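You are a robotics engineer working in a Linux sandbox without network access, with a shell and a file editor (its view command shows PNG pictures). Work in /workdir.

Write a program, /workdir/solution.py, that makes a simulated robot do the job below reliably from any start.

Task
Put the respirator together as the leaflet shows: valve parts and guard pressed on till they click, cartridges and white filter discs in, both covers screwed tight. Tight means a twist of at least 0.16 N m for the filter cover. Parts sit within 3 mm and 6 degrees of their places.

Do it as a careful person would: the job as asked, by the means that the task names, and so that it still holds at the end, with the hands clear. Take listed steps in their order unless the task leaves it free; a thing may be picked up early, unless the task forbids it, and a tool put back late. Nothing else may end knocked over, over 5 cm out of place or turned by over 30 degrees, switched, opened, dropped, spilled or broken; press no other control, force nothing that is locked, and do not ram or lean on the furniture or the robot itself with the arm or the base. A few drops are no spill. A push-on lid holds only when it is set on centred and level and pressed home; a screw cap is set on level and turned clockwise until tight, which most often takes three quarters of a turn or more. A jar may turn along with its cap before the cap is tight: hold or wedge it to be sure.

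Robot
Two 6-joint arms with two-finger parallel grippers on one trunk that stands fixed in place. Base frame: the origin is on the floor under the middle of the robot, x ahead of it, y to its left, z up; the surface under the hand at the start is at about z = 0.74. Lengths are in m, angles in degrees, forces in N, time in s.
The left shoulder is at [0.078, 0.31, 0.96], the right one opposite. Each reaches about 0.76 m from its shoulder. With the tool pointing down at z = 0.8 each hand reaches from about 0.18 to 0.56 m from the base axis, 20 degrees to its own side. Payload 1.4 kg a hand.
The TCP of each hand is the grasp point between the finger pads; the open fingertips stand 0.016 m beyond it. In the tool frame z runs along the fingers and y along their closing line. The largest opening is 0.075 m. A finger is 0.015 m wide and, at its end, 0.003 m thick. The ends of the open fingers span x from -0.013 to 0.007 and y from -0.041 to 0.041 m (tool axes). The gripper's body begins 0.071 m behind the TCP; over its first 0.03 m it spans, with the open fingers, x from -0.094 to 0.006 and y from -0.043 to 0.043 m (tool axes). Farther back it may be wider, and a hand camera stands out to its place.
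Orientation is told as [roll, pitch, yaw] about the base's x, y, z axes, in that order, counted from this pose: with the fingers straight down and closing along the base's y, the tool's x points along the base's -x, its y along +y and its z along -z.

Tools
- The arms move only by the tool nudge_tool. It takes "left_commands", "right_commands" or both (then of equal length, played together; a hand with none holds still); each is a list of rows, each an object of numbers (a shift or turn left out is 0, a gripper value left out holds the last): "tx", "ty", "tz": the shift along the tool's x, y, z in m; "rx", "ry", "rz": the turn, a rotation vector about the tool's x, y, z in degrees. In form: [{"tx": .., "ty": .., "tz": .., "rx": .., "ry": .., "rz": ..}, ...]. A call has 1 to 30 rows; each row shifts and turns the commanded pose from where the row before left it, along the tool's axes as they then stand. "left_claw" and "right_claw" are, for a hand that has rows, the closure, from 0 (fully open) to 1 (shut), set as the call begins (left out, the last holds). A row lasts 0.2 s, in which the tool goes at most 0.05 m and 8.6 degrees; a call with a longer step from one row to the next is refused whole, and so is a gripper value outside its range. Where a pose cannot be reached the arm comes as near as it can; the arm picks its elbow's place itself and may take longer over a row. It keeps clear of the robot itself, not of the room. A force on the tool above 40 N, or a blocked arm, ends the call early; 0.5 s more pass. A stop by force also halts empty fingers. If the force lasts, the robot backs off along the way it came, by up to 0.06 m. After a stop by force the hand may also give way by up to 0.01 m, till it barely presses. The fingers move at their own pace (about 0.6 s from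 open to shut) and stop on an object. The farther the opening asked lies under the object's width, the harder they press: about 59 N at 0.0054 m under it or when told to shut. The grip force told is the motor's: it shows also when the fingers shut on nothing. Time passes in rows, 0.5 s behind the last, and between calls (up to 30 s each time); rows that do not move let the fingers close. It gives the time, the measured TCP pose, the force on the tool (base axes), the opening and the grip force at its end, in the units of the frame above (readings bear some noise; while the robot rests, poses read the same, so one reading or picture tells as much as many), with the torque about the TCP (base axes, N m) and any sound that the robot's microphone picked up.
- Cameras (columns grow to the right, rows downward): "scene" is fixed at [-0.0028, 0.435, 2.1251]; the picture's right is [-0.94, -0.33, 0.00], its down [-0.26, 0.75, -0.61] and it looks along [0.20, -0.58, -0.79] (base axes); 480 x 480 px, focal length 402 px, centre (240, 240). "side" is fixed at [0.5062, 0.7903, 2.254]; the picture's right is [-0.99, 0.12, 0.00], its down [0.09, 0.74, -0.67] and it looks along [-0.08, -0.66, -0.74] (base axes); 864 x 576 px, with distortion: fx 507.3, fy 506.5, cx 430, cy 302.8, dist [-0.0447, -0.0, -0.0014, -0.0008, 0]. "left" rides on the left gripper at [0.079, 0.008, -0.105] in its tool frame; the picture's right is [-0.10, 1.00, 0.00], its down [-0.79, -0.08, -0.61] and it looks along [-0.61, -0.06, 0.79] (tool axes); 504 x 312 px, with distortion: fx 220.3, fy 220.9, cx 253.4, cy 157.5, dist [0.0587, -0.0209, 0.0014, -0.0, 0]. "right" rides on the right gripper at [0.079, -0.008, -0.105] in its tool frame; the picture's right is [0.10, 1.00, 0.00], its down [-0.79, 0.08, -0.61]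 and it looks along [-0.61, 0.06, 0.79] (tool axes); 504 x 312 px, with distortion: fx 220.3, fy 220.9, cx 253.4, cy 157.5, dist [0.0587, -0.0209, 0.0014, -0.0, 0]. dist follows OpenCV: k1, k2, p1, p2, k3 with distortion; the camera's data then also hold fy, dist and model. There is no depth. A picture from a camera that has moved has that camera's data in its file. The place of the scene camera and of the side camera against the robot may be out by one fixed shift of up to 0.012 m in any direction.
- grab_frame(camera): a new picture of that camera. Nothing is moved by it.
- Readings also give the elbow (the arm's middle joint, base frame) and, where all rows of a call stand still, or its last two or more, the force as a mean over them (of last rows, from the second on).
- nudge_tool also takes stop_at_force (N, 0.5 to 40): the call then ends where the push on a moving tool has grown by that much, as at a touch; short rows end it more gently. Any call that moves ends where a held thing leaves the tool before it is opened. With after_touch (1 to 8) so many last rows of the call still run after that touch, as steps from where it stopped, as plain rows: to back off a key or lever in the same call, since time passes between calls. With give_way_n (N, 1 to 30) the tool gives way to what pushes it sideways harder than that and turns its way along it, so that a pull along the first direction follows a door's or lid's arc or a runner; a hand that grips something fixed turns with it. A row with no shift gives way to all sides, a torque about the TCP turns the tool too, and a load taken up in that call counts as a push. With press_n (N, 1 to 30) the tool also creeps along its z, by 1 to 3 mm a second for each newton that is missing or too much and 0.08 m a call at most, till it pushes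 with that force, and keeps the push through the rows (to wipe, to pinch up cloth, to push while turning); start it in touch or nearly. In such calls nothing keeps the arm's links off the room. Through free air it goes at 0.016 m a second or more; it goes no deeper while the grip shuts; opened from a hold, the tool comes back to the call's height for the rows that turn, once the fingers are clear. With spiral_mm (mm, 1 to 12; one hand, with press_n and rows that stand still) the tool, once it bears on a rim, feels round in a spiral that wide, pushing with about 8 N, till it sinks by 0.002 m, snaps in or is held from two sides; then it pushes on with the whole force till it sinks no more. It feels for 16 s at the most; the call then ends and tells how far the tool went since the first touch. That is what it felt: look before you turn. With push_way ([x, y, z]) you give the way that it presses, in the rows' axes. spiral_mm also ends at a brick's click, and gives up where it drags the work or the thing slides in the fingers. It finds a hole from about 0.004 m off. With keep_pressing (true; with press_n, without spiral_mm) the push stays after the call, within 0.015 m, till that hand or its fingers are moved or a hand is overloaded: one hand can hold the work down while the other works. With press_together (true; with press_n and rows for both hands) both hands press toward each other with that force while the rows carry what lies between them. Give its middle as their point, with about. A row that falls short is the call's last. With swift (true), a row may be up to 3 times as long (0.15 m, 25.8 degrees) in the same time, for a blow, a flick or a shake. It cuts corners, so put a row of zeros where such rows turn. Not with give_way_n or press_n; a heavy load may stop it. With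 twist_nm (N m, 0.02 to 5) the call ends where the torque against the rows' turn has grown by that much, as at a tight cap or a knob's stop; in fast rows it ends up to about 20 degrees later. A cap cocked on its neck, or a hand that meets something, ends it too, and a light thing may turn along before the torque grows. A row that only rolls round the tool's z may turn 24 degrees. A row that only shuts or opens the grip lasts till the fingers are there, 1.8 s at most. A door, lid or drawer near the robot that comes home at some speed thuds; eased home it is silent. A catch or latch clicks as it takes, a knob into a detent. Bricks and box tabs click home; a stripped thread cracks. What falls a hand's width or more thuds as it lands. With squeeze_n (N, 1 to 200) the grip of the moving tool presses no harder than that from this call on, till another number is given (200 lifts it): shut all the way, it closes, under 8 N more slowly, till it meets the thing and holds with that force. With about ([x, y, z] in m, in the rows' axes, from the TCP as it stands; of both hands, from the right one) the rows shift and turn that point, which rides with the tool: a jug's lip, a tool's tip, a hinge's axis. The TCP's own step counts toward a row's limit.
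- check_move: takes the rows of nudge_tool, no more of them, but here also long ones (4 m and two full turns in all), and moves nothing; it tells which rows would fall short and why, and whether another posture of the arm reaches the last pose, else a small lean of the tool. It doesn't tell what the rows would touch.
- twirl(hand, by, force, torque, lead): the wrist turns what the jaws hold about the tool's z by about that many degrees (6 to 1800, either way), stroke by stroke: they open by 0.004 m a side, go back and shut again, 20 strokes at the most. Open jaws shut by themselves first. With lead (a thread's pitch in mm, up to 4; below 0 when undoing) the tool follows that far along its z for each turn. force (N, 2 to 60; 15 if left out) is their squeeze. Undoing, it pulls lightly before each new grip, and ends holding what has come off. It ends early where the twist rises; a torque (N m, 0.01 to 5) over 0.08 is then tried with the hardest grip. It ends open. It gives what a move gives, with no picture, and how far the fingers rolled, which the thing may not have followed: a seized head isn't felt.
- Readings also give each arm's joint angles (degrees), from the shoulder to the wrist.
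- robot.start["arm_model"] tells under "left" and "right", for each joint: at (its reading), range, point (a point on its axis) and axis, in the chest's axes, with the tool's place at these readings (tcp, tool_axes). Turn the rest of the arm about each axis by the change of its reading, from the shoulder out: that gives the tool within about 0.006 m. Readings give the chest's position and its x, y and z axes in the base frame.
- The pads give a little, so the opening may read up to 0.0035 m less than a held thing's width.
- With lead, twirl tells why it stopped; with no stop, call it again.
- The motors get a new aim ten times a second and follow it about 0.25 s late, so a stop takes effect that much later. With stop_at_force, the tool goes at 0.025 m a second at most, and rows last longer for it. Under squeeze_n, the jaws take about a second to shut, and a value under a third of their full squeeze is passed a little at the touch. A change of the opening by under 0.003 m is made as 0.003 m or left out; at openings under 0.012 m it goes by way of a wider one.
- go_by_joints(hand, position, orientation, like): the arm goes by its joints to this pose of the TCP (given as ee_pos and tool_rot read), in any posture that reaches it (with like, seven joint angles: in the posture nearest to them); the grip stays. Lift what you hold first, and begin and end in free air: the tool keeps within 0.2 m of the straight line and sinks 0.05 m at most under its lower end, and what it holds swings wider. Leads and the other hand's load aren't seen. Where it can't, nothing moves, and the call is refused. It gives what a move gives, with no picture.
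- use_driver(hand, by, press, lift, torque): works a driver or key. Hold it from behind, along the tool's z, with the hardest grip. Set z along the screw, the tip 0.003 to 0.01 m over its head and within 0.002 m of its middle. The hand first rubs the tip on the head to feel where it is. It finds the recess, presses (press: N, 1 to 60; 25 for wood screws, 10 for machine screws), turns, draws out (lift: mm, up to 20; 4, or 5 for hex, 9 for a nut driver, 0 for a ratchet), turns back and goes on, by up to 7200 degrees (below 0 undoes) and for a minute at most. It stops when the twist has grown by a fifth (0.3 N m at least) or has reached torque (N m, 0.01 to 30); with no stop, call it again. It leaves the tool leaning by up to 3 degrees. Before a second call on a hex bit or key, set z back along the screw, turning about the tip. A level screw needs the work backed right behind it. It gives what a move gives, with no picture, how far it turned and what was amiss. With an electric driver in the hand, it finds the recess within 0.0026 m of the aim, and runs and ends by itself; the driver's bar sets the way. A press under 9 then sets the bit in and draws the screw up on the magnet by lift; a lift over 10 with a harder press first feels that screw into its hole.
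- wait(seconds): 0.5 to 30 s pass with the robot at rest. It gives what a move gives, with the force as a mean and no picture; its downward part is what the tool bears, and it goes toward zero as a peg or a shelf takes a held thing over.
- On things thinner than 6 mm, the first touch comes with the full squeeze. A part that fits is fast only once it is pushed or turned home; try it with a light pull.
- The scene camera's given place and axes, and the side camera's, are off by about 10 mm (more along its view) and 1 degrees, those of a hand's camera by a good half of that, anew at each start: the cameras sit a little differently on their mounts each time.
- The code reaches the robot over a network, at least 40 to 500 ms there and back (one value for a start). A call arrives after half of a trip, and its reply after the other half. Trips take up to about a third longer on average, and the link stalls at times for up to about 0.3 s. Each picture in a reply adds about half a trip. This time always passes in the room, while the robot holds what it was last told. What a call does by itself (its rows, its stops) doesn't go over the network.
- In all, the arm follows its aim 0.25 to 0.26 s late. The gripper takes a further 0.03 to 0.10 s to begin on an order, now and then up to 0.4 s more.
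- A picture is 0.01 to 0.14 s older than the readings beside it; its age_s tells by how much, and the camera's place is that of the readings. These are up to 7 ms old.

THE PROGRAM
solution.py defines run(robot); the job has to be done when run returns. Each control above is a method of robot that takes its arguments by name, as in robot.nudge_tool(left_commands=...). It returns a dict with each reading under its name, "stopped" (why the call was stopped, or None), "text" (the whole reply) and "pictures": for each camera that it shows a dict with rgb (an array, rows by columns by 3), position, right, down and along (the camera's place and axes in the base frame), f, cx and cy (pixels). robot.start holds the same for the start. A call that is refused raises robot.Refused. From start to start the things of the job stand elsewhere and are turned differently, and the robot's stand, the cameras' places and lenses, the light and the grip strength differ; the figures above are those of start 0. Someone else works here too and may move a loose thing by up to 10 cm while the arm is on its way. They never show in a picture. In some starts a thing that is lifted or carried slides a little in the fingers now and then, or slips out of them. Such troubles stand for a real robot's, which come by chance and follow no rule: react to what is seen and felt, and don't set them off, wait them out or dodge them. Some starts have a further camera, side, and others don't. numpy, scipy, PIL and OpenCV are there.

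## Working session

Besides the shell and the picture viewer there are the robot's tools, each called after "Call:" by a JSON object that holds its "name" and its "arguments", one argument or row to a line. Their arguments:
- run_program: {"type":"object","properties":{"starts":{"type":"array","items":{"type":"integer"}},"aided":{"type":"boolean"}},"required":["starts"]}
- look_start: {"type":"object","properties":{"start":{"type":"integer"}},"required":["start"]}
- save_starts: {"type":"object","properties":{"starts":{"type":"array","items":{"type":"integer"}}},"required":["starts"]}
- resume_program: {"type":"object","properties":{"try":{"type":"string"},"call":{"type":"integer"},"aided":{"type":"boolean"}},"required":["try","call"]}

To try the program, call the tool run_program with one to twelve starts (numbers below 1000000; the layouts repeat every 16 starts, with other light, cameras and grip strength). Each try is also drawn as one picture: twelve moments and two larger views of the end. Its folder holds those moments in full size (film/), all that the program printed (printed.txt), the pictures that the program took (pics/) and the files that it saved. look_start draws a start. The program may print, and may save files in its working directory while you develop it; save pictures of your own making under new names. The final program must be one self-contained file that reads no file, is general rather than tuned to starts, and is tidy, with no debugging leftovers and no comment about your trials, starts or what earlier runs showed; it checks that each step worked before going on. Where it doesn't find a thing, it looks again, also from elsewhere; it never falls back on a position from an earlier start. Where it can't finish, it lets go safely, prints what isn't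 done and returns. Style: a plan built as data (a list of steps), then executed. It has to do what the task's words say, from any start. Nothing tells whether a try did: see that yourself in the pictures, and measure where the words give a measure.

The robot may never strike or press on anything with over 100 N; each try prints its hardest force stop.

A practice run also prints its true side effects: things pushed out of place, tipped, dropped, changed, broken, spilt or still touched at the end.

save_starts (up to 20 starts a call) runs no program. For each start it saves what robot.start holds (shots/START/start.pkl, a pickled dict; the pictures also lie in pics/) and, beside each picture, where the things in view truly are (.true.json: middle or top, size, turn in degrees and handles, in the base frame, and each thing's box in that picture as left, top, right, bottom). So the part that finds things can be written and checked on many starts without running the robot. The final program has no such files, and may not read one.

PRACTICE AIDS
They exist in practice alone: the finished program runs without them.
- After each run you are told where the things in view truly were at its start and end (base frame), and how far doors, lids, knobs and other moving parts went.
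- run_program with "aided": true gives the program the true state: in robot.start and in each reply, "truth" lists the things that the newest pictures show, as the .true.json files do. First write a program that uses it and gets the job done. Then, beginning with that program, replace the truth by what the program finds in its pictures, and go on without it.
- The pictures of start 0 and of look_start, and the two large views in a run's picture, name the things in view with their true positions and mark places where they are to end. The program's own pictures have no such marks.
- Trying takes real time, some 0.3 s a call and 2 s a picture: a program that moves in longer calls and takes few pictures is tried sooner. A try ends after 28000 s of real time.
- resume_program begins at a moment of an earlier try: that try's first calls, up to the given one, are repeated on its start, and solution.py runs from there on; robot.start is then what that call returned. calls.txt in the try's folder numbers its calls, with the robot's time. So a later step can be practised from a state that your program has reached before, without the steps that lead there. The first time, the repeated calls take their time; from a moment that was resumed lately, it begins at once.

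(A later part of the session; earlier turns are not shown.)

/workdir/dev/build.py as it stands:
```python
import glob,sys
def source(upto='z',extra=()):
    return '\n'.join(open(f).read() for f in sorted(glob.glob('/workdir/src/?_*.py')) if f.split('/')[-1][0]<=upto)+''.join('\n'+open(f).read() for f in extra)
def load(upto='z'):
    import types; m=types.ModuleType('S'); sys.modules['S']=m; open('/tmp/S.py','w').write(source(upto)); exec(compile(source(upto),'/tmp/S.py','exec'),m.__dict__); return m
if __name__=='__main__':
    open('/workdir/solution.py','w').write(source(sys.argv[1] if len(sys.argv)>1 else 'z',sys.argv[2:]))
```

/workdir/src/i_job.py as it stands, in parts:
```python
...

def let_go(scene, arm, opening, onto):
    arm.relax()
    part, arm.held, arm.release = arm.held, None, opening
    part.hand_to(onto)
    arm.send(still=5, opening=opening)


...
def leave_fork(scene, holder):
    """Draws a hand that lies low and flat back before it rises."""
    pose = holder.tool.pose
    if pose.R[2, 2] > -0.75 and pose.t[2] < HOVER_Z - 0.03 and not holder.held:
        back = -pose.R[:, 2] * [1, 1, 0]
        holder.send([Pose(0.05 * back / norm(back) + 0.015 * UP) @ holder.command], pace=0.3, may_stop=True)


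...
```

```bash
cd /workdir && sed -n 331,620p src/i_job.py; cat dev/hooks.py
```

```text
    scene.checked = sum(cover.tight for cover in scene.covers)


def leave_on(scene, arm, site):
    """Lets go of the part at a site and checks that it sits there."""
    part, face = arm.held, scene.face
    how = HANDLING[part.kind]
    let_go(scene, arm, min((how.width + 10) * MM, FULL_OPENING), face)
    seated = Pose(SITES[site] + UP * how.seated * MM, turn_onto(part.local.R[:, 2], UP) @ part.local.R)
    part.restart(seated, doubt((3, 3, 0.4), 0.3) if part.kind == "white" else doubt((0.6, 0.6, 3), 2), face)
    face.loosen(SLIDE)
    part.site, part.missed = site, 0
    watch(scene, arm, face)
    arm.rise()
    watch(scene, arm, face)
    off, height = place_on(scene, part, site)
    if part.kind in CLICKING:
        part.restart(seated, doubt(0, 0), face)
    elif part.kind == "cover" and off < 4 and height < how.seated + 6:
        part.restart(seated, doubt((0.2, 0.2, 1), 0.2), face)
    elif part.kind == "white" and off < 5 and part.missed < 2:
        check_white(scene, part, BARE_OFF)
    elif part.missed > 1 or off > 2.4 or height > how.seated + how.leeway:
        disown(part, "does not sit in its place")
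    else:
        part.restart(Pose([*part.local.t[:2], seated.t[2]]), doubt(0, 0), face)
    part.firm = part.kind != "cover"


def fit(scene, step):
    """Fits one part of a kind, or at least brings it nearer to that."""
    free = [site for site in step.sites if all(part.kind != step.kind for part in scene.fitted(site))]
    scene.checked = -1
    free_hands(scene)
    scene.survey([part for part in scene.parts if not part.site and (part.seen or part.kind in (step.kind, "facepiece"))])
    scene.settle()
    for cover in scene.loose("cover") if step.kind == "white" else ():
        if cover.perched:
            grip = choose_grip(scene, [cover], ())
            take(scene, grip)
            unload(scene, grip.arm, grip.arm)
    make_handy(scene, step.sites, 0.5 if any(part.kind == "white" and part.site for part in scene.parts) else 0.468)
    loose = scene.loose(step.kind)
    grip = choose_grip(scene, [part for part in loose if part.perched] or loose, free)
    take(scene, grip)
    arm, part, how = grip.arm, grip.part, grip.how
    axis = part.local.R[:, 2]
    handy = part.missed < 3 and abs(axis[1]) < 0.2 and -3 < np.arctan2(-axis[0], -axis[2]) / DEG < how.steepest + 5
    sites = [site for site in free if handy and serves(scene, arm, part.local, how, site) > 0]
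    if not sites:
        places = np.array([scene.face.pose(SITES[site]) for site in free])
        return unload(scene, arm, min(scene.arms.values(), key=lambda each: each.distance(places).min()))
    site = min(sites, key=lambda site: arm.distance(scene.face.pose(SITES[site])))
    scene.park(scene.arms[OTHER[arm.hand]])
    lower_in(scene, arm, site)
    if step.finish:
        step.finish(scene, arm, site)
    leave_on(scene, arm, site)


def leave_fork(scene, holder):
    """Draws a hand that lies low and flat back before it rises."""
    pose = holder.tool.pose
    if pose.R[2, 2] > -0.75 and pose.t[2] < HOVER_Z - 0.03 and not holder.held:
        back = -pose.R[:, 2] * [1, 1, 0]
        holder.send([Pose(0.05 * back / norm(back) + 0.015 * UP) @ holder.command], pace=0.3, may_stop=True)


def set_fork(scene, holder, fork, cover):
    """Slides a hand's open fingers round a cover from the side, without gripping it."""
    holder.release = FULL_OPENING
    holder.travel(fork_pose(scene, *fork, 60), opening=FULL_OPENING)
    for back, pace in ((60, 0.7), (30, 0.4), (12, 0.2), (0, 0.2)):
        holder.line(fork_pose(scene, *fork, back), pace=pace)
        if back:
            watch(scene, holder, cover)
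        holder.line_up(fork_pose(scene, *fork, back), TIP, 0.8 * MM, holder.tool.pose.R[:, 1:2].T)
    if norm(holder.miss(fork_pose(scene, *fork), TIP)) > 12 * MM:
        raise Trouble("the fork does not get round the cover")


def steady(holder):
    """Closes the fork lightly, so that the facepiece does not rock, and its white discs hop, when the other
    hand lets go."""
    holder.send(still=5, opening=0, squeeze_n=2, may_stop=True)


def twist(strokes, gripped, angle, step=STROKE_STEP, **options):
    """Turns the cover in hand. Tells whether the twist ended the turn, and whether it shows otherwise:
    it makes the other hand give way, or is still read at rest."""
    arm, holder = strokes.arm, strokes.holder
    braced = holder.tool.pose
    stop = sweep(arm, arm.tool.pose, arm.tool.pose(gripped.t), angle, 4, step, may_stop=True, **options)
    shown = abs(holder.miss(braced, TIP) @ braced.R[:, 1]) > FORK_GIVE or arm.reading("torque")[2] > TIGHT_TWIST
    arm.relax()
    return "torque" in str(stop), shown


def stroke(scene, strokes, cover, other, hard, undo=False):
    """Grips a cover, turns it, lets go and rises. Tells whether the twist ended the turn, and whether the cover
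    is tight: that takes a second sign, as the wrist's own friction can pass for a twist."""
    arm, holder, face = strokes.arm, strokes.holder, scene.face
    if holder.tool.opening < 62 * MM:
        raise Trouble("the fork has lost the cover")
    first, last = (strokes.last, strokes.first) if undo else (strokes.first, strokes.last)
    grip = Grip(0, arm, cover, None, TURNING, first, strokes.lean)
    ready = grip_pose(grip, TURNING.top - TURNING.low + 9)
    back = rotvec(arm.tool.pose.R @ ready.R.T)[2]
    if abs(back) > 10 * DEG:
        turn, centre = rot(UP * back), ready(TIP)
        sweep(arm, Pose(centre + turn @ (ready.t - centre), turn @ ready.R), centre, -back, step=8 * DEG)
    arm.line(short_of(grip, 9), pace=0.4)
    watch(scene, arm, cover)
    come_round(scene, grip)
    if hard:
        arm.send(still=4, opening=0, squeeze_n=30)
        holder.send(still=3, opening=FULL_OPENING)      # a closed fork would undo the other cover
        if holder.miss(fork_pose(scene, *strokes.fork), TIP) @ holder.tool.pose.R[:, 2] > 4 * MM:
            holder.line(fork_pose(scene, *strokes.fork), pace=0.2)
    start, gripped, forked = arm.tool.pose, cover.against(arm.tool)[0], other.against(holder.tool)[0]

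    def turned():
        return -rotvec(arm.tool.pose.R @ start.R.T)[2]

    stopped, shown = twist(strokes, gripped, last - first, **{} if undo else {"twist_nm": TIGHT_TWIST})
    tight = hard and stopped and shown
    if hard and stopped and not tight and first - last - turned() > 10 * DEG:
        tight = any(twist(strokes, gripped, -14 * DEG, 2 * DEG, twist_nm=PROOF_TWIST))
    if stopped or shown:
        holder.relax()
    angle = turned()
    if abs(angle) < 15 * DEG and not stopped:
        raise Trouble("the hand does not turn")
    cover.turned, cover.tight = cover.turned + angle, False
    cover.loosen(doubt((0, 0, abs(angle) / (2 * np.pi) * PITCH / MM), 0))
    face.loosen(doubt((8, 8, 0.5), (0.5, 0.5, 6)))
    scene.belief.observe(cover, arm.tool, gripped, np.eye(6)[:2] / MM)
    scene.belief.observe(other, holder.tool, forked, np.eye(6)[1:2] / (4 * MM))
    if hard:
        steady(holder)
    arm.send(still=4, opening=FULL_OPENING)
    clear = arm.tool.pose
    for up in (8, 16, 25):
        arm.trim(clear.shifted(UP * up * MM), TIP, 2 * MM, 4 * MM, tries=2)
    return stopped, tight


def get_set(scene, covers):
    """Brings one hand over one of these covers. The other hand forks round the other cover, which keeps
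    the facepiece from turning along."""
    free_hands(scene)
    scene.survey([scene.face] + scene.covers)
    plans = [(choose_strokes(scene, cover.site), cover) for cover in covers]
    if not any(plan[0] for plan in plans):
        make_handy(scene, CUPS, 0.44)
        raise Trouble("the facepiece had to be moved for the hands to get at the cover")
    strokes, cover = min((plan for plan in plans if plan[0]), key=lambda plan: plan[0].score)
    other = next(each for each in scene.covers if each is not cover)
    scene.park(strokes.holder)
    strokes.arm.release = FULL_OPENING
    strokes.arm.travel(at_site(scene, cover.site, TURNING_Z, strokes.first, strokes.lean), opening=FULL_OPENING)
    watch(scene, strokes.arm, cover, other)
    set_fork(scene, strokes.holder, strokes.fork, other)
    steady(strokes.holder)
    return strokes, cover, other


def stand_down(scene, strokes):
    strokes.arm.rise()
    strokes.holder.send(still=4, opening=FULL_OPENING)
    scene.level(scene.face, BOARD_Z)
    leave_fork(scene, strokes.holder)
    scene.park(strokes.holder)


def unscrew(scene, strokes, cover, other):
    """Turns a cover back until it lies loose."""
    hard = cover.turned > 90 * DEG
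    while cover.turned > -45 * DEG:
        stroke(scene, strokes, cover, other, hard, undo=True)
        hard = False
    stand_down(scene, strokes)
    cover.hand_to(None)
    cover.loosen(doubt(1.5, 2))
    cover.site = None


def take_off(scene, cover):
    unscrew(scene, *get_set(scene, [cover]))


def tighten(scene, step):
    """Screws a cover on, stroke by stroke, until the twist is there and it sits low."""
    strokes, cover, other = get_set(scene, [cover for cover in scene.covers if not cover.tight])
    hard = stopped = tight = False
    while not (hard and stopped) and cover.turned < THREAD + 400 * DEG:
        hard = stopped or cover.turned + strokes.first - strokes.last > THREAD - 20 * DEG
        stopped, tight = stroke(scene, strokes, cover, other, hard)
    watch(scene, strokes.arm, cover)
    cover.turned = min(cover.turned, THREAD)
    if (tight or not stopped) and place_on(scene, cover, cover.site)[1] > TIGHT_HEIGHT + 3.5:
        unscrew(scene, strokes, cover, other)
        raise Trouble("the cover was not straight on its thread")
    if not tight:
        raise Trouble("the cover is not surely tight")
    cover.restart(Pose(SITES[cover.site] + UP * TIGHT_HEIGHT * MM), doubt((0.2, 0.2, 0.7), 0.2), scene.face)
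    cover.turned, cover.tight = THREAD, True
    stand_down(scene, strokes)


def recover(scene):
    """Brings both hands into free air, holding only what they still have."""
    scene.face.loosen(3 * SLIDE)
    for arm in sorted(scene.arms.values(), key=lambda arm: arm.tool.pose.R[2, 2]):
        if has_lost(arm):
            arm.held.hand_to(None)
            arm.held.seen, arm.held = 0, None
        if not arm.held and arm.tool.pose.t[2] < HOVER_Z - 0.012:
            arm.send(still=5, opening=arm.release, may_stop=True)
        leave_fork(scene, arm)
        arm.rise()


# ---------------------------------------------------------------- the job

def find(scene, step):
    scene.board, scene.ground = find_furniture(scene.survey([scene.face], least=2 * len(LOOKOUTS)))
    scene.survey(scene.parts)


def done(scene, step):
    if step.skill is find:
        return scene.board is not None
    if step.skill is check_whites:
        return scene.checked >= step.count
    fitted = [part for part in scene.parts if part.kind == step.kind and part.site]
    return sum(part.tight or step.skill is fit for part in fitted) >= step.count


Step = namedtuple("Step", "text skill kind sites count finish", defaults=(None,) * 4)
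PLAN = [
    Step("find the facepiece and the parts", find),
    Step("press the valve seat into the small port", fit, "seat", PORT, 1, press_home),
    Step("press the orange disc onto the seat's pin", fit, "orange", PORT, 1, press_home),
    Step("press the guard on", fit, "guard", PORT, 1, press_home),
    Step("press a blue disc onto the pin in one cup", fit, "blue", CUPS, 1, press_home),
    Step("press a blue disc onto the pin in the other cup", fit, "blue", CUPS, 2, press_home),
    Step("put one cartridge in", fit, "cartridge", CUPS, 1),
    Step("put the other cartridge in", fit, "cartridge", CUPS, 2),
    Step("lay a white disc on one cartridge", fit, "white", CUPS, 1),
    Step("lay a white disc on the other cartridge", fit, "white", CUPS, 2),
    Step("set one cover on", fit, "cover", CUPS, 1, catch_thread),
    Step("set the other cover on", fit, "cover", CUPS, 2, catch_thread),
    Step("see that the white discs lie centred under the covers", check_whites, count=0),
    Step("screw one cover tight", tighten, "cover", CUPS, 1),
    Step("see that the white discs have stayed centred", check_whites, count=1),
    Step("screw the other cover tight", tighten, "cover", CUPS, 2),
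    Step("see that the white discs are still centred", check_whites, count=2),
]
TRIES = 12


def attempt(scene, text, skill, *arguments):
    try:
        skill(scene, *arguments)
    except (Trouble, scene.robot.Refused) as trouble:
        print(f"{text}: {trouble}")
        return False
    return True


def run(robot):
    scene, tries = Scene(robot), dict.fromkeys(PLAN, 0)
    while True:
        step = next((step for step in PLAN if not done(scene, step)), None)
        if step is None or tries[step] == TRIES:
            break
        tries[step] += 1
        if not attempt(scene, step.text, step.skill, step):
            any(attempt(scene, "get clear", recover) for _ in range(3))
    for arm in scene.arms.values():
        for _ in range(3):
            if arm.held:
                attempt(scene, "put down what is in hand", unload, arm, arm)
        attempt(scene, "draw back", Scene.park, arm)
    left = [step.text for step in PLAN if not done(scene, step)]
    if scene.pops:
        left.append("keep the valve parts clicked in (one was heard to pop)")
    print("Not done: " + "; ".join(left) if left else "The respirator is put together.")
import pickle,os,time,traceback,sys
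np.set_printoptions(precision=1,suppress=True,linewidth=220)
KIND={'respirator facepiece':'facepiece','valve seat':'seat','orange valve disc':'orange','valve guard':'guard','blue valve disc':'blue','filter cartridge':'cartridge','white filter disc':'white','filter cover':'cover'}
LOG=open('log.txt','w')
def note(*a): print(*a,file=LOG,flush=True)
class Spy:
    def __init__(s,robot): s.robot=robot; s.start=robot.start; s.Refused=robot.Refused; s.n=0; s.seen=[]; s.log=[('start',{},s.slim(robot.start))]; s.eat(robot.start)
    def slim(s,r):
        r=dict(r)
        if r.get('pictures'): r['pictures']={c:{**p,'rgb':cv2.imencode('.png',p['rgb'][...,::-1])[1].tobytes()} for c,p in r['pictures'].items()}
        return r
    def eat(s,r):
        if r.get('truth'): s.seen=r['truth']
    def __getattr__(s,name):
        f=getattr(s.robot,name)
        def g(**kw):
            try: r=f(**kw)
            except s.Refused as e: s.log.append((name,kw,{'refused':str(e)})); note('   REFUSED',name,e); raise
            s.n+=1; s.eat(r); s.log.append((name,kw,s.slim(r)))
            extra={k:v for k,v in r.items() if k not in('pictures','truth','text','taken','stops so far','time','chest position','chest axes') and not k.startswith(('left_','right_')) and 'joints allow' not in k and v is not None}
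            if extra and name!='check_move': note('   #%d'%s.n,name,extra)
            return r
        return g
    def save(s): pickle.dump(s.log,open('log.pkl','wb'))
def overlay(v,name,sc=2):
    im=cv2.resize(np.clip(255*(v.rgb/255)**0.75*(1-0.15*v.blind[...,None]),0,255).astype(np.uint8),None,fx=sc,fy=sc,interpolation=cv2.INTER_CUBIC)
    for p in v.belief.parts:
        pose=p.against(v.camera)[0]; X,n,s=v.outline(p,pose)
        if len(X):
            for u in v.project(pose(X)): cv2.circle(im,tuple(np.round((u+.5)*sc-.5).astype(int)),0,(255,0,0),-1)
    cv2.imwrite(name+'.jpg',im[::-1,::-1,::-1])
def truth_of(sc,part):
    c=[t for t in sc.robot.seen if KIND.get(t['name'])==part.kind]
    return min(c,key=lambda t:norm(t['centre']-part.middle)) if c else None
def f1(v): return '('+' '.join('%.1f'%x for x in v)+')'
def f0(v): return '('+' '.join('%.0f'%x for x in v)+')'
def yaw(R): return np.degrees(np.arctan2(R[1,0],R[0,0]))
def tilt(R): return np.degrees(np.arccos(min(1,R[2,2])))
def describe(sc,part):
    f=sc.face; t=truth_of(sc,part); tf=truth_of(sc,f); s=part.kind[:4]; rel=part.against(f)[0]
    site=min(SITES.values(),key=lambda x:norm(x[:2]-rel.t[:2]))
    if part is not f and norm(site[:2]-rel.t[:2])<0.015:
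        s+=' on'+f1((rel.t-site)*1000)+' t%.1f'%tilt(rel.R)
        if t and tf: s+=' true'+f1((rot(-UP*tf['yaw']*DEG)@(np.array(t['centre'])-tf['centre'])+[0,0,0.039-HEIGHT[part.kind]/2]-site)*1000)+' t%d'%t['tilt']+(' y%d'%((t['yaw']-tf['yaw'])%360) if part.kind=='cover' else '')
    else:
        s+=f0(part.middle*1000)+' t%.0f'%tilt(part.pose.R)+(' y%.0f'%yaw(part.pose.R) if part is f else '')
        if t: s+=' err'+f0((part.middle-t['centre'])*1000)+' t%d'%t['tilt']+(' y%d'%t['yaw'] if part is f else '')
    return s
SHARES={}
_measure=View.measure
def measure_(v,part,*a,**k):
    r=_measure(v,part,*a,**k)
    if not a: SHARES.setdefault(part,[]).append('-' if r is None else '%d%s'%(100*v.found[part].mean(),'' if r else '!'))
    return r
View.measure=measure_
_watch=watch
def watch(sc,arm,*parts,**k):
    SHARES.clear(); fr=sys._getframe(2); bad=True
    try: r=_watch(sc,arm,*parts,**k); bad=False; return r
    finally:
        note('#%d %s:%d %s'%(sc.robot.n,fr.f_code.co_name,fr.f_lineno,arm.hand[0]),' | '.join(describe(sc,p)+' s'+','.join(SHARES.get(p,[])) for p in parts+tuple(q for q in sc.parts if q not in parts and (q is arm.held or q.site and not q.firm))),'F'+f0(sc.reply.get(arm.hand+'_mean force',arm.reading('ft_force'))),'w%.1f'%(1000*arm.tool.opening))
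        if bad: overlay(sc.view,'v%04d'%sc.robot.n)
_look=Scene.look
def look_(sc,arm,search=False):
    r=_look(sc,arm,search)
    if search: note('#%d search %s'%(sc.robot.n,arm.hand[0]),' '.join('%s%d/%d'%(p.kind[:2],p.seen,p.missed) for p in sc.parts if not p.site))
    return r
Scene.look=look_
def traced(name,say=lambda *a,**k:''):
    f=globals()[name]
    def g(*a,**k):
        sc=next((x for x in a if isinstance(x,Scene)),None) or a[0].scene
        note('>> #%d %s'%(sc.robot.n,name),say(*a,**k),'t=%.0f real=%.0f'%(sc.reply['time'],time.time()-T0))
        if name in('fit','tighten','check_whites'): STATES[sc.robot.n]=dump_state(sc)
        try: return f(*a,**k)
        except Trouble as e: note('!! #%d %s: %s'%(sc.robot.n,name,e)); raise
    globals()[name]=g; return f,g
T0=time.time(); STATES={}; RESUME=None
def dump_state(sc):
    F=sc.belief.frames; ix=lambda x:None if x is None else F.index(x)
    fr=[{k:(('@',v.t.copy(),v.R.copy()) if isinstance(v,Pose) else v) for k,v in vars(f).items() if k not in('belief','parent','camera','slot')} for f in F]
    return dict(cov=sc.belief.cov.copy(),fr=fr,par=[ix(f.parent) for f in F],held={h:ix(a.held) for h,a in sc.arms.items()},ground=sc.ground,checked=sc.checked,cmd={h:(a.command.t,a.command.R,a.command_known) for h,a in sc.arms.items()})
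def load_state(sc,d):
    F=sc.belief.frames; sc.belief.cov=d['cov']; sc.ground=d['ground']; sc.board=Pose(); sc.checked=d.get('checked',-1)
    for f,v,p in zip(F,d['fr'],d['par']):
        vars(f).update({k:Pose(x[1],x[2]) if isinstance(x,tuple) else x for k,x in v.items()}); f.parent=None if p is None else F[p]
    for h,a in sc.arms.items():
        a.held=None if d['held'][h] is None else F[d['held'][h]]; a.command=Pose(*d['cmd'][h][:2]); a.command_known=d['cmd'][h][2]
        note('resumed',h,'joints off',(inverse(h,read_pose(sc.reply,h))[0]-a.tool.q)/DEG)
swap=dict([traced('take',lambda sc,g:'%s %s lean %d turn %d cost %.1f'%(g.arm.hand,g.part.kind,g.lean,(g.heading-g.arm.bearing(g.part.pose.t))/DEG,g.cost)),
  traced('put_down',lambda sc,a,p,*z:f0(p.t*1000)),traced('lower_in',lambda sc,a,s:s+' in hand'+f1(a.held.local.t*1000)+f0(a.held.local.R[:,2]*57.3)),traced('press_home'),traced('catch_thread'),traced('set_fork'),traced('stroke',lambda sc,s,c,o,h,**k:'%s lean %d %d deg, turned %d fork %d'%(s.arm.hand,s.lean,(s.first-s.last)/DEG+.5,c.turned/DEG,s.fork[2])),traced('recover'),traced('find'),
  traced('fit',lambda sc,s:s.text),traced('tighten'),traced('check_whites'),traced('take_off')])
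PLAN=[s._replace(skill=swap.get(s.skill,s.skill),finish=swap.get(s.finish,s.finish)) for s in PLAN]
_twist=twist
def twist(s,g,angle,*a,**k):
    b=s.holder.tool.pose; p=s.arm.tool.pose; r=_twist(s,g,angle,*a,**k)
    if any(r): note('>> #%d twist'%s.arm.scene.robot.n,k,'asked %.0f got %.0f'%(angle/DEG,yaw(s.arm.tool.pose.R@p.R.T)),r,'fork %.1f'%(1000*s.holder.miss(b,TIP)@b.R[:,1]))
    return r
SIGHTS=[]; _far=View.far_edge; _sight=sight_white
def far_(v,plane,*a):
    SIGHTS[-1]['views'].append(dict(plane=(plane.t,plane.R),rgb=v.rgb.astype(np.uint8),blind=v.blind,focal=v.focal,centre=v.centre,dist=v.dist,truth=SC[0].robot.seen)); return _far(v,plane,*a)
View.far_edge=far_
def sight_white(sc,site):
    cov=[c for c in sc.covers if c.site==site]; d=dict(n=sc.robot.n,site=site,state='bare' if not cov else 'tight' if cov[0].tight else 'loose',views=[]); SIGHTS.append(d)
    r=_sight(sc,site); ps=[]
    for v in d['views']:
        for f in [t for t in v['truth'] if 'facep' in t['name']]:
            ps+=[p[:2]*1000 for p in (rot(-UP*f['yaw']*DEG)@(np.array(t['centre'])-f['centre'])-SITES[site] for t in v['truth'] if 'white filter' in t['name']) if norm(p[:2])<0.012]
    d['true']=np.mean(ps,0) if ps else np.full(2,np.nan); x=white_offset(r)
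    note('>> #%d white %s %s'%(sc.robot.n,site,d['state']),'est'+f1(x),'%.1f'%norm(x),'true'+f1(d['true']),'%.1f'%norm(d['true']),'points',[len(s[1]) for s in r]); return r
_trim=Arm.trim
def trim_(arm,pose,point,*a,**k):
    n=arm.scene.robot.n; m0=arm.miss(pose,point); m=_trim(arm,pose,point,*a,**k); b=rot(-UP*arm.bearing(pose.t)); note('     trim',f1(b@m0*1000),'->',f1(b@m*1000),arm.scene.robot.n-n); return m
Arm.trim=trim_
def wrap_(name):
    f=getattr(Arm,name)
    def g(arm,pose,point,*a,**k):
        n=arm.scene.robot.n; m0=arm.miss(pose,point); r=f(arm,pose,point,*a,**k); b=rot(-UP*arm.bearing(pose.t))
        if arm.scene.robot.n>n: note('     '+name,f1(b@m0*1000),'->',f1(b@arm.miss(pose,point)*1000),arm.scene.robot.n-n)
        return r
    setattr(Arm,name,g)
wrap_('line_up'); wrap_('sink')
_send=Arm.send
def send_(arm,*a,**k):
    p=arm.tool.pose
    try: return _send(arm,*a,**k)
    finally:
        who=sys._getframe(1).f_code.co_name; sc=arm.scene; who=sys._getframe(2).f_code.co_name if who=='send2_' else who
        if who in('steady','press_home','sweep','come_round','catch_thread'):
            t=truth_of(sc,sc.face); note('     #%d %s'%(sc.robot.n,who),'F'+f1(sc.reply.get(arm.hand+'_mean force',arm.reading('ft_force'))),'Tz %.2f'%arm.reading('torque')[2],'moved'+f1((arm.tool.pose.t-p.t)*1000),'yaw %.0f'%yaw(arm.tool.pose.R@p.R.T),'w%.1f'%(1000*arm.tool.opening),'g%.0f'%arm.reading('grip_force'))
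Arm.send=send_
_exact=Arm.send_exactly
def exact_(arm,*a,**k):
    p=arm.tool.pose
    try: return _exact(arm,*a,**k)
    finally:
        who=sys._getframe(1).f_code.co_name; sc=arm.scene
        if who in('relax','lower_in'): note('     #%d %s'%(sc.robot.n,who),'F'+f1(arm.reading('ft_force')),'Tz %.2f'%arm.reading('torque')[2],'moved'+f1((arm.tool.pose.t-p.t)*1000),'yaw %.0f'%yaw(arm.tool.pose.R@p.R.T))
Arm.send_exactly=exact_
OPS=[]; DEPTH=[0]; SC=[]
def ident(x):
    sc=SC[0]
    if isinstance(x,Part): return ('@part',sc.parts.index(x))
    if isinstance(x,Tool): return ('@tool',x.hand)
    if isinstance(x,Arm): return ('@arm',x.hand)
    if isinstance(x,Belief): return ('@belief',0)
    if isinstance(x,Scene): return ('@scene',0)
    if isinstance(x,Pose): return ('@pose',x.t.copy(),x.R.copy())
    return x
def recorded(owner,name):
    f=getattr(owner,name) if owner else globals()[name]
    def g(*a,**k):
        if SC and not DEPTH[0]:
            sc=SC[0]; fr=sys._getframe(1)
            OPS.append((name,len(sc.robot.log),[ident(x) for x in a],k,[(p.site,p.seen,p.firm) for p in sc.parts],{h:ident(x.held) for h,x in sc.arms.items()},fr.f_code.co_name,fr.f_lineno))
        DEPTH[0]+=1
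        try: return f(*a,**k)
        finally: DEPTH[0]-=1
    if owner: setattr(owner,name,g)
    else: globals()[name]=g
for o,n in ((Frame,'loosen'),(Frame,'hand_to'),(Frame,'restart'),(Scene,'look'),(Scene,'level'),(Scene,'settle'),(Belief,'observe'),(None,'watch')): recorded(o,n)
_tloosen=Tool.loosen
_init=Scene.__init__
def init_(sc,robot):
    _init(sc,robot)
    if RESUME:
        import base64,zlib; load_state(sc,pickle.loads(zlib.decompress(base64.b85decode(RESUME))))
    STATES['first']=dump_state(sc); SC.append(sc)
Scene.__init__=init_
MAX_TROUBLES=6; TROUBLES=[]
_attempt=attempt
def attempt(sc,text,*a):
    ok=_attempt(sc,text,*a)
    if not ok and 'white' not in text: TROUBLES.append(text)
    if len(TROUBLES)>MAX_TROUBLES: raise KeyboardInterrupt
    return ok
_run=run
def run(robot):
    spy=Spy(robot)
    try: _run(spy)
    except KeyboardInterrupt: note("!! ABORTED"); print("ABORTED")
    except Exception: note(traceback.format_exc()); raise
    finally: note('END real=%.0f calls=%d'%(time.time()-T0,spy.n)); spy.save(); pickle.dump((OPS,SC[0].ground),open('ops.pkl','wb')); pickle.dump(STATES,open('states.pkl','wb')); pickle.dump(SIGHTS,open('sights.pkl','wb'))
```

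```bash
cd /workdir && python3 dev/build.py z && python3 - <<'E'
import ast,re,collections
src=open('solution.py').read()
t=ast.parse(src)
defs=collections.Counter(); uses=collections.Counter()
for n in ast.walk(t):
    if isinstance(n,(ast.FunctionDef,ast.ClassDef)): defs[n.name]+=1
    elif isinstance(n,ast.Name):
        (defs if isinstance(n.ctx,ast.Store) else uses)[n.id]+=1
    elif isinstance(n,ast.Attribute):
        (defs if isinstance(n.ctx,ast.Store) else uses)[n.attr]+=1
    elif isinstance(n,(ast.Import,ast.ImportFrom)):
        for a in n.names: defs[a.asname or a.name]+=1
print('unused',[d for d in defs if not uses[d] and not d.startswith('_')])
# per function unused locals / args
for f in ast.walk(t):
    if isinstance(f,ast.FunctionDef):
        st={n.id for n in ast.walk(f) if isinstance(n,ast.Name) and isinstance(n.ctx,ast.Store)}|{a.arg for a in f.args.args}
        ld={n.id for n in ast.walk(f) if isinstance(n,ast.Name) and isinstance(n.ctx,ast.Load)}
        u=st-ld-{'_','self'}
        if u: print(f.name,u)
import builtins
und=[u for n in ast.walk(t) if isinstance(n,ast.Name) and isinstance(n.ctx,ast.Load) for u in [n.id] if not defs[u] and not hasattr(builtins,u) and u not in {a.arg for f in ast.walk(t) if isinstance(f,(ast.FunctionDef,ast.Lambda)) for a in f.args.args+f.args.kwonlyargs+([f.args.vararg] if f.args.vararg else [])+([f.args.kwarg] if f.args.kwarg else [])}|{h.name for h in ast.walk(t) if isinstance(h,ast.ExceptHandler)}]
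print('undefined',set(und))
print('longest',max(map(len,src.splitlines())), len(src.splitlines()))
E
ls runs | tail -5; ls runs/051_start75 | head -30; grep -c . runs/051_start75/calls.txt; grep END runs/049*/log.txt
```

```text
unused []
let_go {'scene'}
catch_thread {'site'}
check_whites {'step'}
leave_fork {'scene'}
tighten {'step'}
find {'step'}
undefined set()
longest 130 2199
051_start75
051_start76
051_start77
051_start78
051_start79
calls.txt
film
film.png
log.pkl
log.txt
ops.pkl
pics
printed.txt
sights.pkl
solution.py
states.pkl
1653
runs/049_start53/log.txt:END real=2781 calls=1675
runs/049_start64/log.txt:END real=4761 calls=2350
runs/049_start65/log.txt:END real=3404 calls=2173
runs/049_start66/log.txt:END real=2806 calls=1667
runs/049_start67/log.txt:END real=2718 calls=1504
runs/049_start68/log.txt:END real=3348 calls=1779
runs/049_start70/log.txt:END real=2773 calls=1614
runs/049_start72/log.txt:END real=3343 calls=2018
runs/049_start73/log.txt:END real=6573 calls=3649
runs/049_start74/log.txt:END real=2813 calls=1651
```

```bash
cd /workdir && python3 - <<'E'
import glob,json,collections
c=collections.Counter()
for f in sorted(glob.glob('shots/*/pics/*scene*.true.json')+glob.glob('shots/*/*scene*.true.json')):
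    d=json.load(open(f))
    d=d if isinstance(d,list) else d.get('things',d)
    for t in d:
        if 'white' in t['name']: c[(t.get('centre',t.get('middle'))[2],t.get('tilt'))]+=1
print(c)
E
grep -h -E "take:.* whit|come_round:.* whit" runs/049_start*/log.txt | grep -E "come_round:(5|6)[0-9]" | head -0
for r in runs/049_start6[4-8] runs/049_start7[0-4] runs/051_start7*; do grep -h -E "come_round:[0-9]+ . whit" $r/log.txt | awk '{print $4,$5,$6,$7,$8,$9,$10,$11}' | uniq | tail -n +1 | awk 'NR%3==1' | head -3; done | cut -c1-80 | head -50
```

```text
Counter({(0.758, 0): 32})
whit(445 -319 761) t2 err(6 5 3) t0
whit(386 -411 761) t3 err(3 5 3) t0
whit on(1.8 1.9 93.5) t0.3 true(1.4 2.3 92.0)
whit(405 -420 761) t2 err(-15 -5 3) t0
whit(380 -262 762) t3 err(2 -3 4) t0
whit(409 -259 761) t3 err(-14 -5 3) t0
whit on(2.3 2.6 93.5) t0.6 true(2.0 2.7 92.0)
whit(358 320 760) t1 err(-10 9 2) t0
whit(344 -375 762) t2 err(-26 -10 4) t0
whit on(2.0 1.3 93.5) t0.9 true(1.8 1.7 92.0)
whit(339 -352 762) t3 err(1 6 4) t0
whit on(0.4 1.1 93.8) t2.1 true(-0.6 2.3 92.0)
whit(348 -352 760) t0 err(10 5 2) t0
whit(386 201 759) t9 err(-1 6 3) t11
```

```bash
cd /workdir && python3 - <<'E'
import re
f='src/i_job.py'; s=open(f).read()
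s=s.replace('def let_go(scene, arm,','def let_go(arm,').replace('let_go(scene, arm,','let_go(arm,')
s=s.replace('def leave_fork(scene, holder)','def leave_fork(holder)').replace('leave_fork(scene, ','leave_fork(')
s=s.replace('except (Trouble, scene.robot.Refused) as trouble:','except (Trouble, scene.robot.Refused, np.linalg.LinAlgError) as trouble:')
open(f,'w').write(s)
E
grep -n "let_go\|leave_fork" src/*.py dev/hooks.py dev/x_*.py; python3 dev/build.py z && python3 -c "
import ast;ast.parse(open('solution.py').read());print('ok')" && grep -n -i -E "truth|pickle|open\(|debug|trial|start [0-9]" solution.py; cp -r src /tmp/src_052; md5sum solution.py
```

```text
src/i_job.py:94:def let_go(arm, opening, onto):
src/i_job.py:112:    let_go(arm, arm.release, None)
src/i_job.py:338:    let_go(arm, min((how.width + 10) * MM, FULL_OPENING), face)
src/i_job.py:391:def leave_fork(holder):
src/i_job.py:502:    leave_fork(strokes.holder)
src/i_job.py:550:        leave_fork(arm)
ok
1590:TRIALS = ((0, 0), (0, 0), (-1.1, 0), (1.1, 0), (0, 1.3), (0, -1.3), (-1.6, 1.5), (-1.6, -1.5), (1.6, 1.5), (1.6, -1.5))
1779:    for aside in TRIALS:
0a8e609cd7f7fccc44999cbf783600d1  solution.py
```

```bash
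cd /workdir && sed -i 's/TRIALS/SIDESTEPS/' src/i_job.py && sed -i 's/^SIDESTEPS = ((0, 0), (0, 0), (-1.1, 0), (1.1, 0), (0, 1.3), (0, -1.3), (-1.6, 1.5)/SIDESTEPS = ((0, 0), (0, 0), (-1.1, 0), (1.1, 0), (0, 1.3), (0, -1.3),\n             (-1.6, 1.5)/' src/i_job.py && python3 dev/build.py z && grep -n -A1 SIDESTEPS solution.py && rm -rf /tmp/src_052 && cp -r src /tmp/src_052 && python3 -c "
import importlib.util as u;s=u.spec_from_file_location('s','solution.py');m=u.module_from_spec(s);s.loader.exec_module(m);print(len(m.PLAN))"; rm -rf __pycache__; df -h /workdir | tail -1
```

```text
1590:SIDESTEPS = ((0, 0), (0, 0), (-1.1, 0), (1.1, 0), (0, 1.3), (0, -1.3),
1591-             (-1.6, 1.5), (-1.6, -1.5), (1.6, 1.5), (1.6, -1.5))
--
1780:    for aside in SIDESTEPS:
1781-        arm.trim(at(near, aside), part.local.t, 2 * MM, 2.5 * MM, tries=4)
17
/dev/vda        252G   18G   64G  22% /
```

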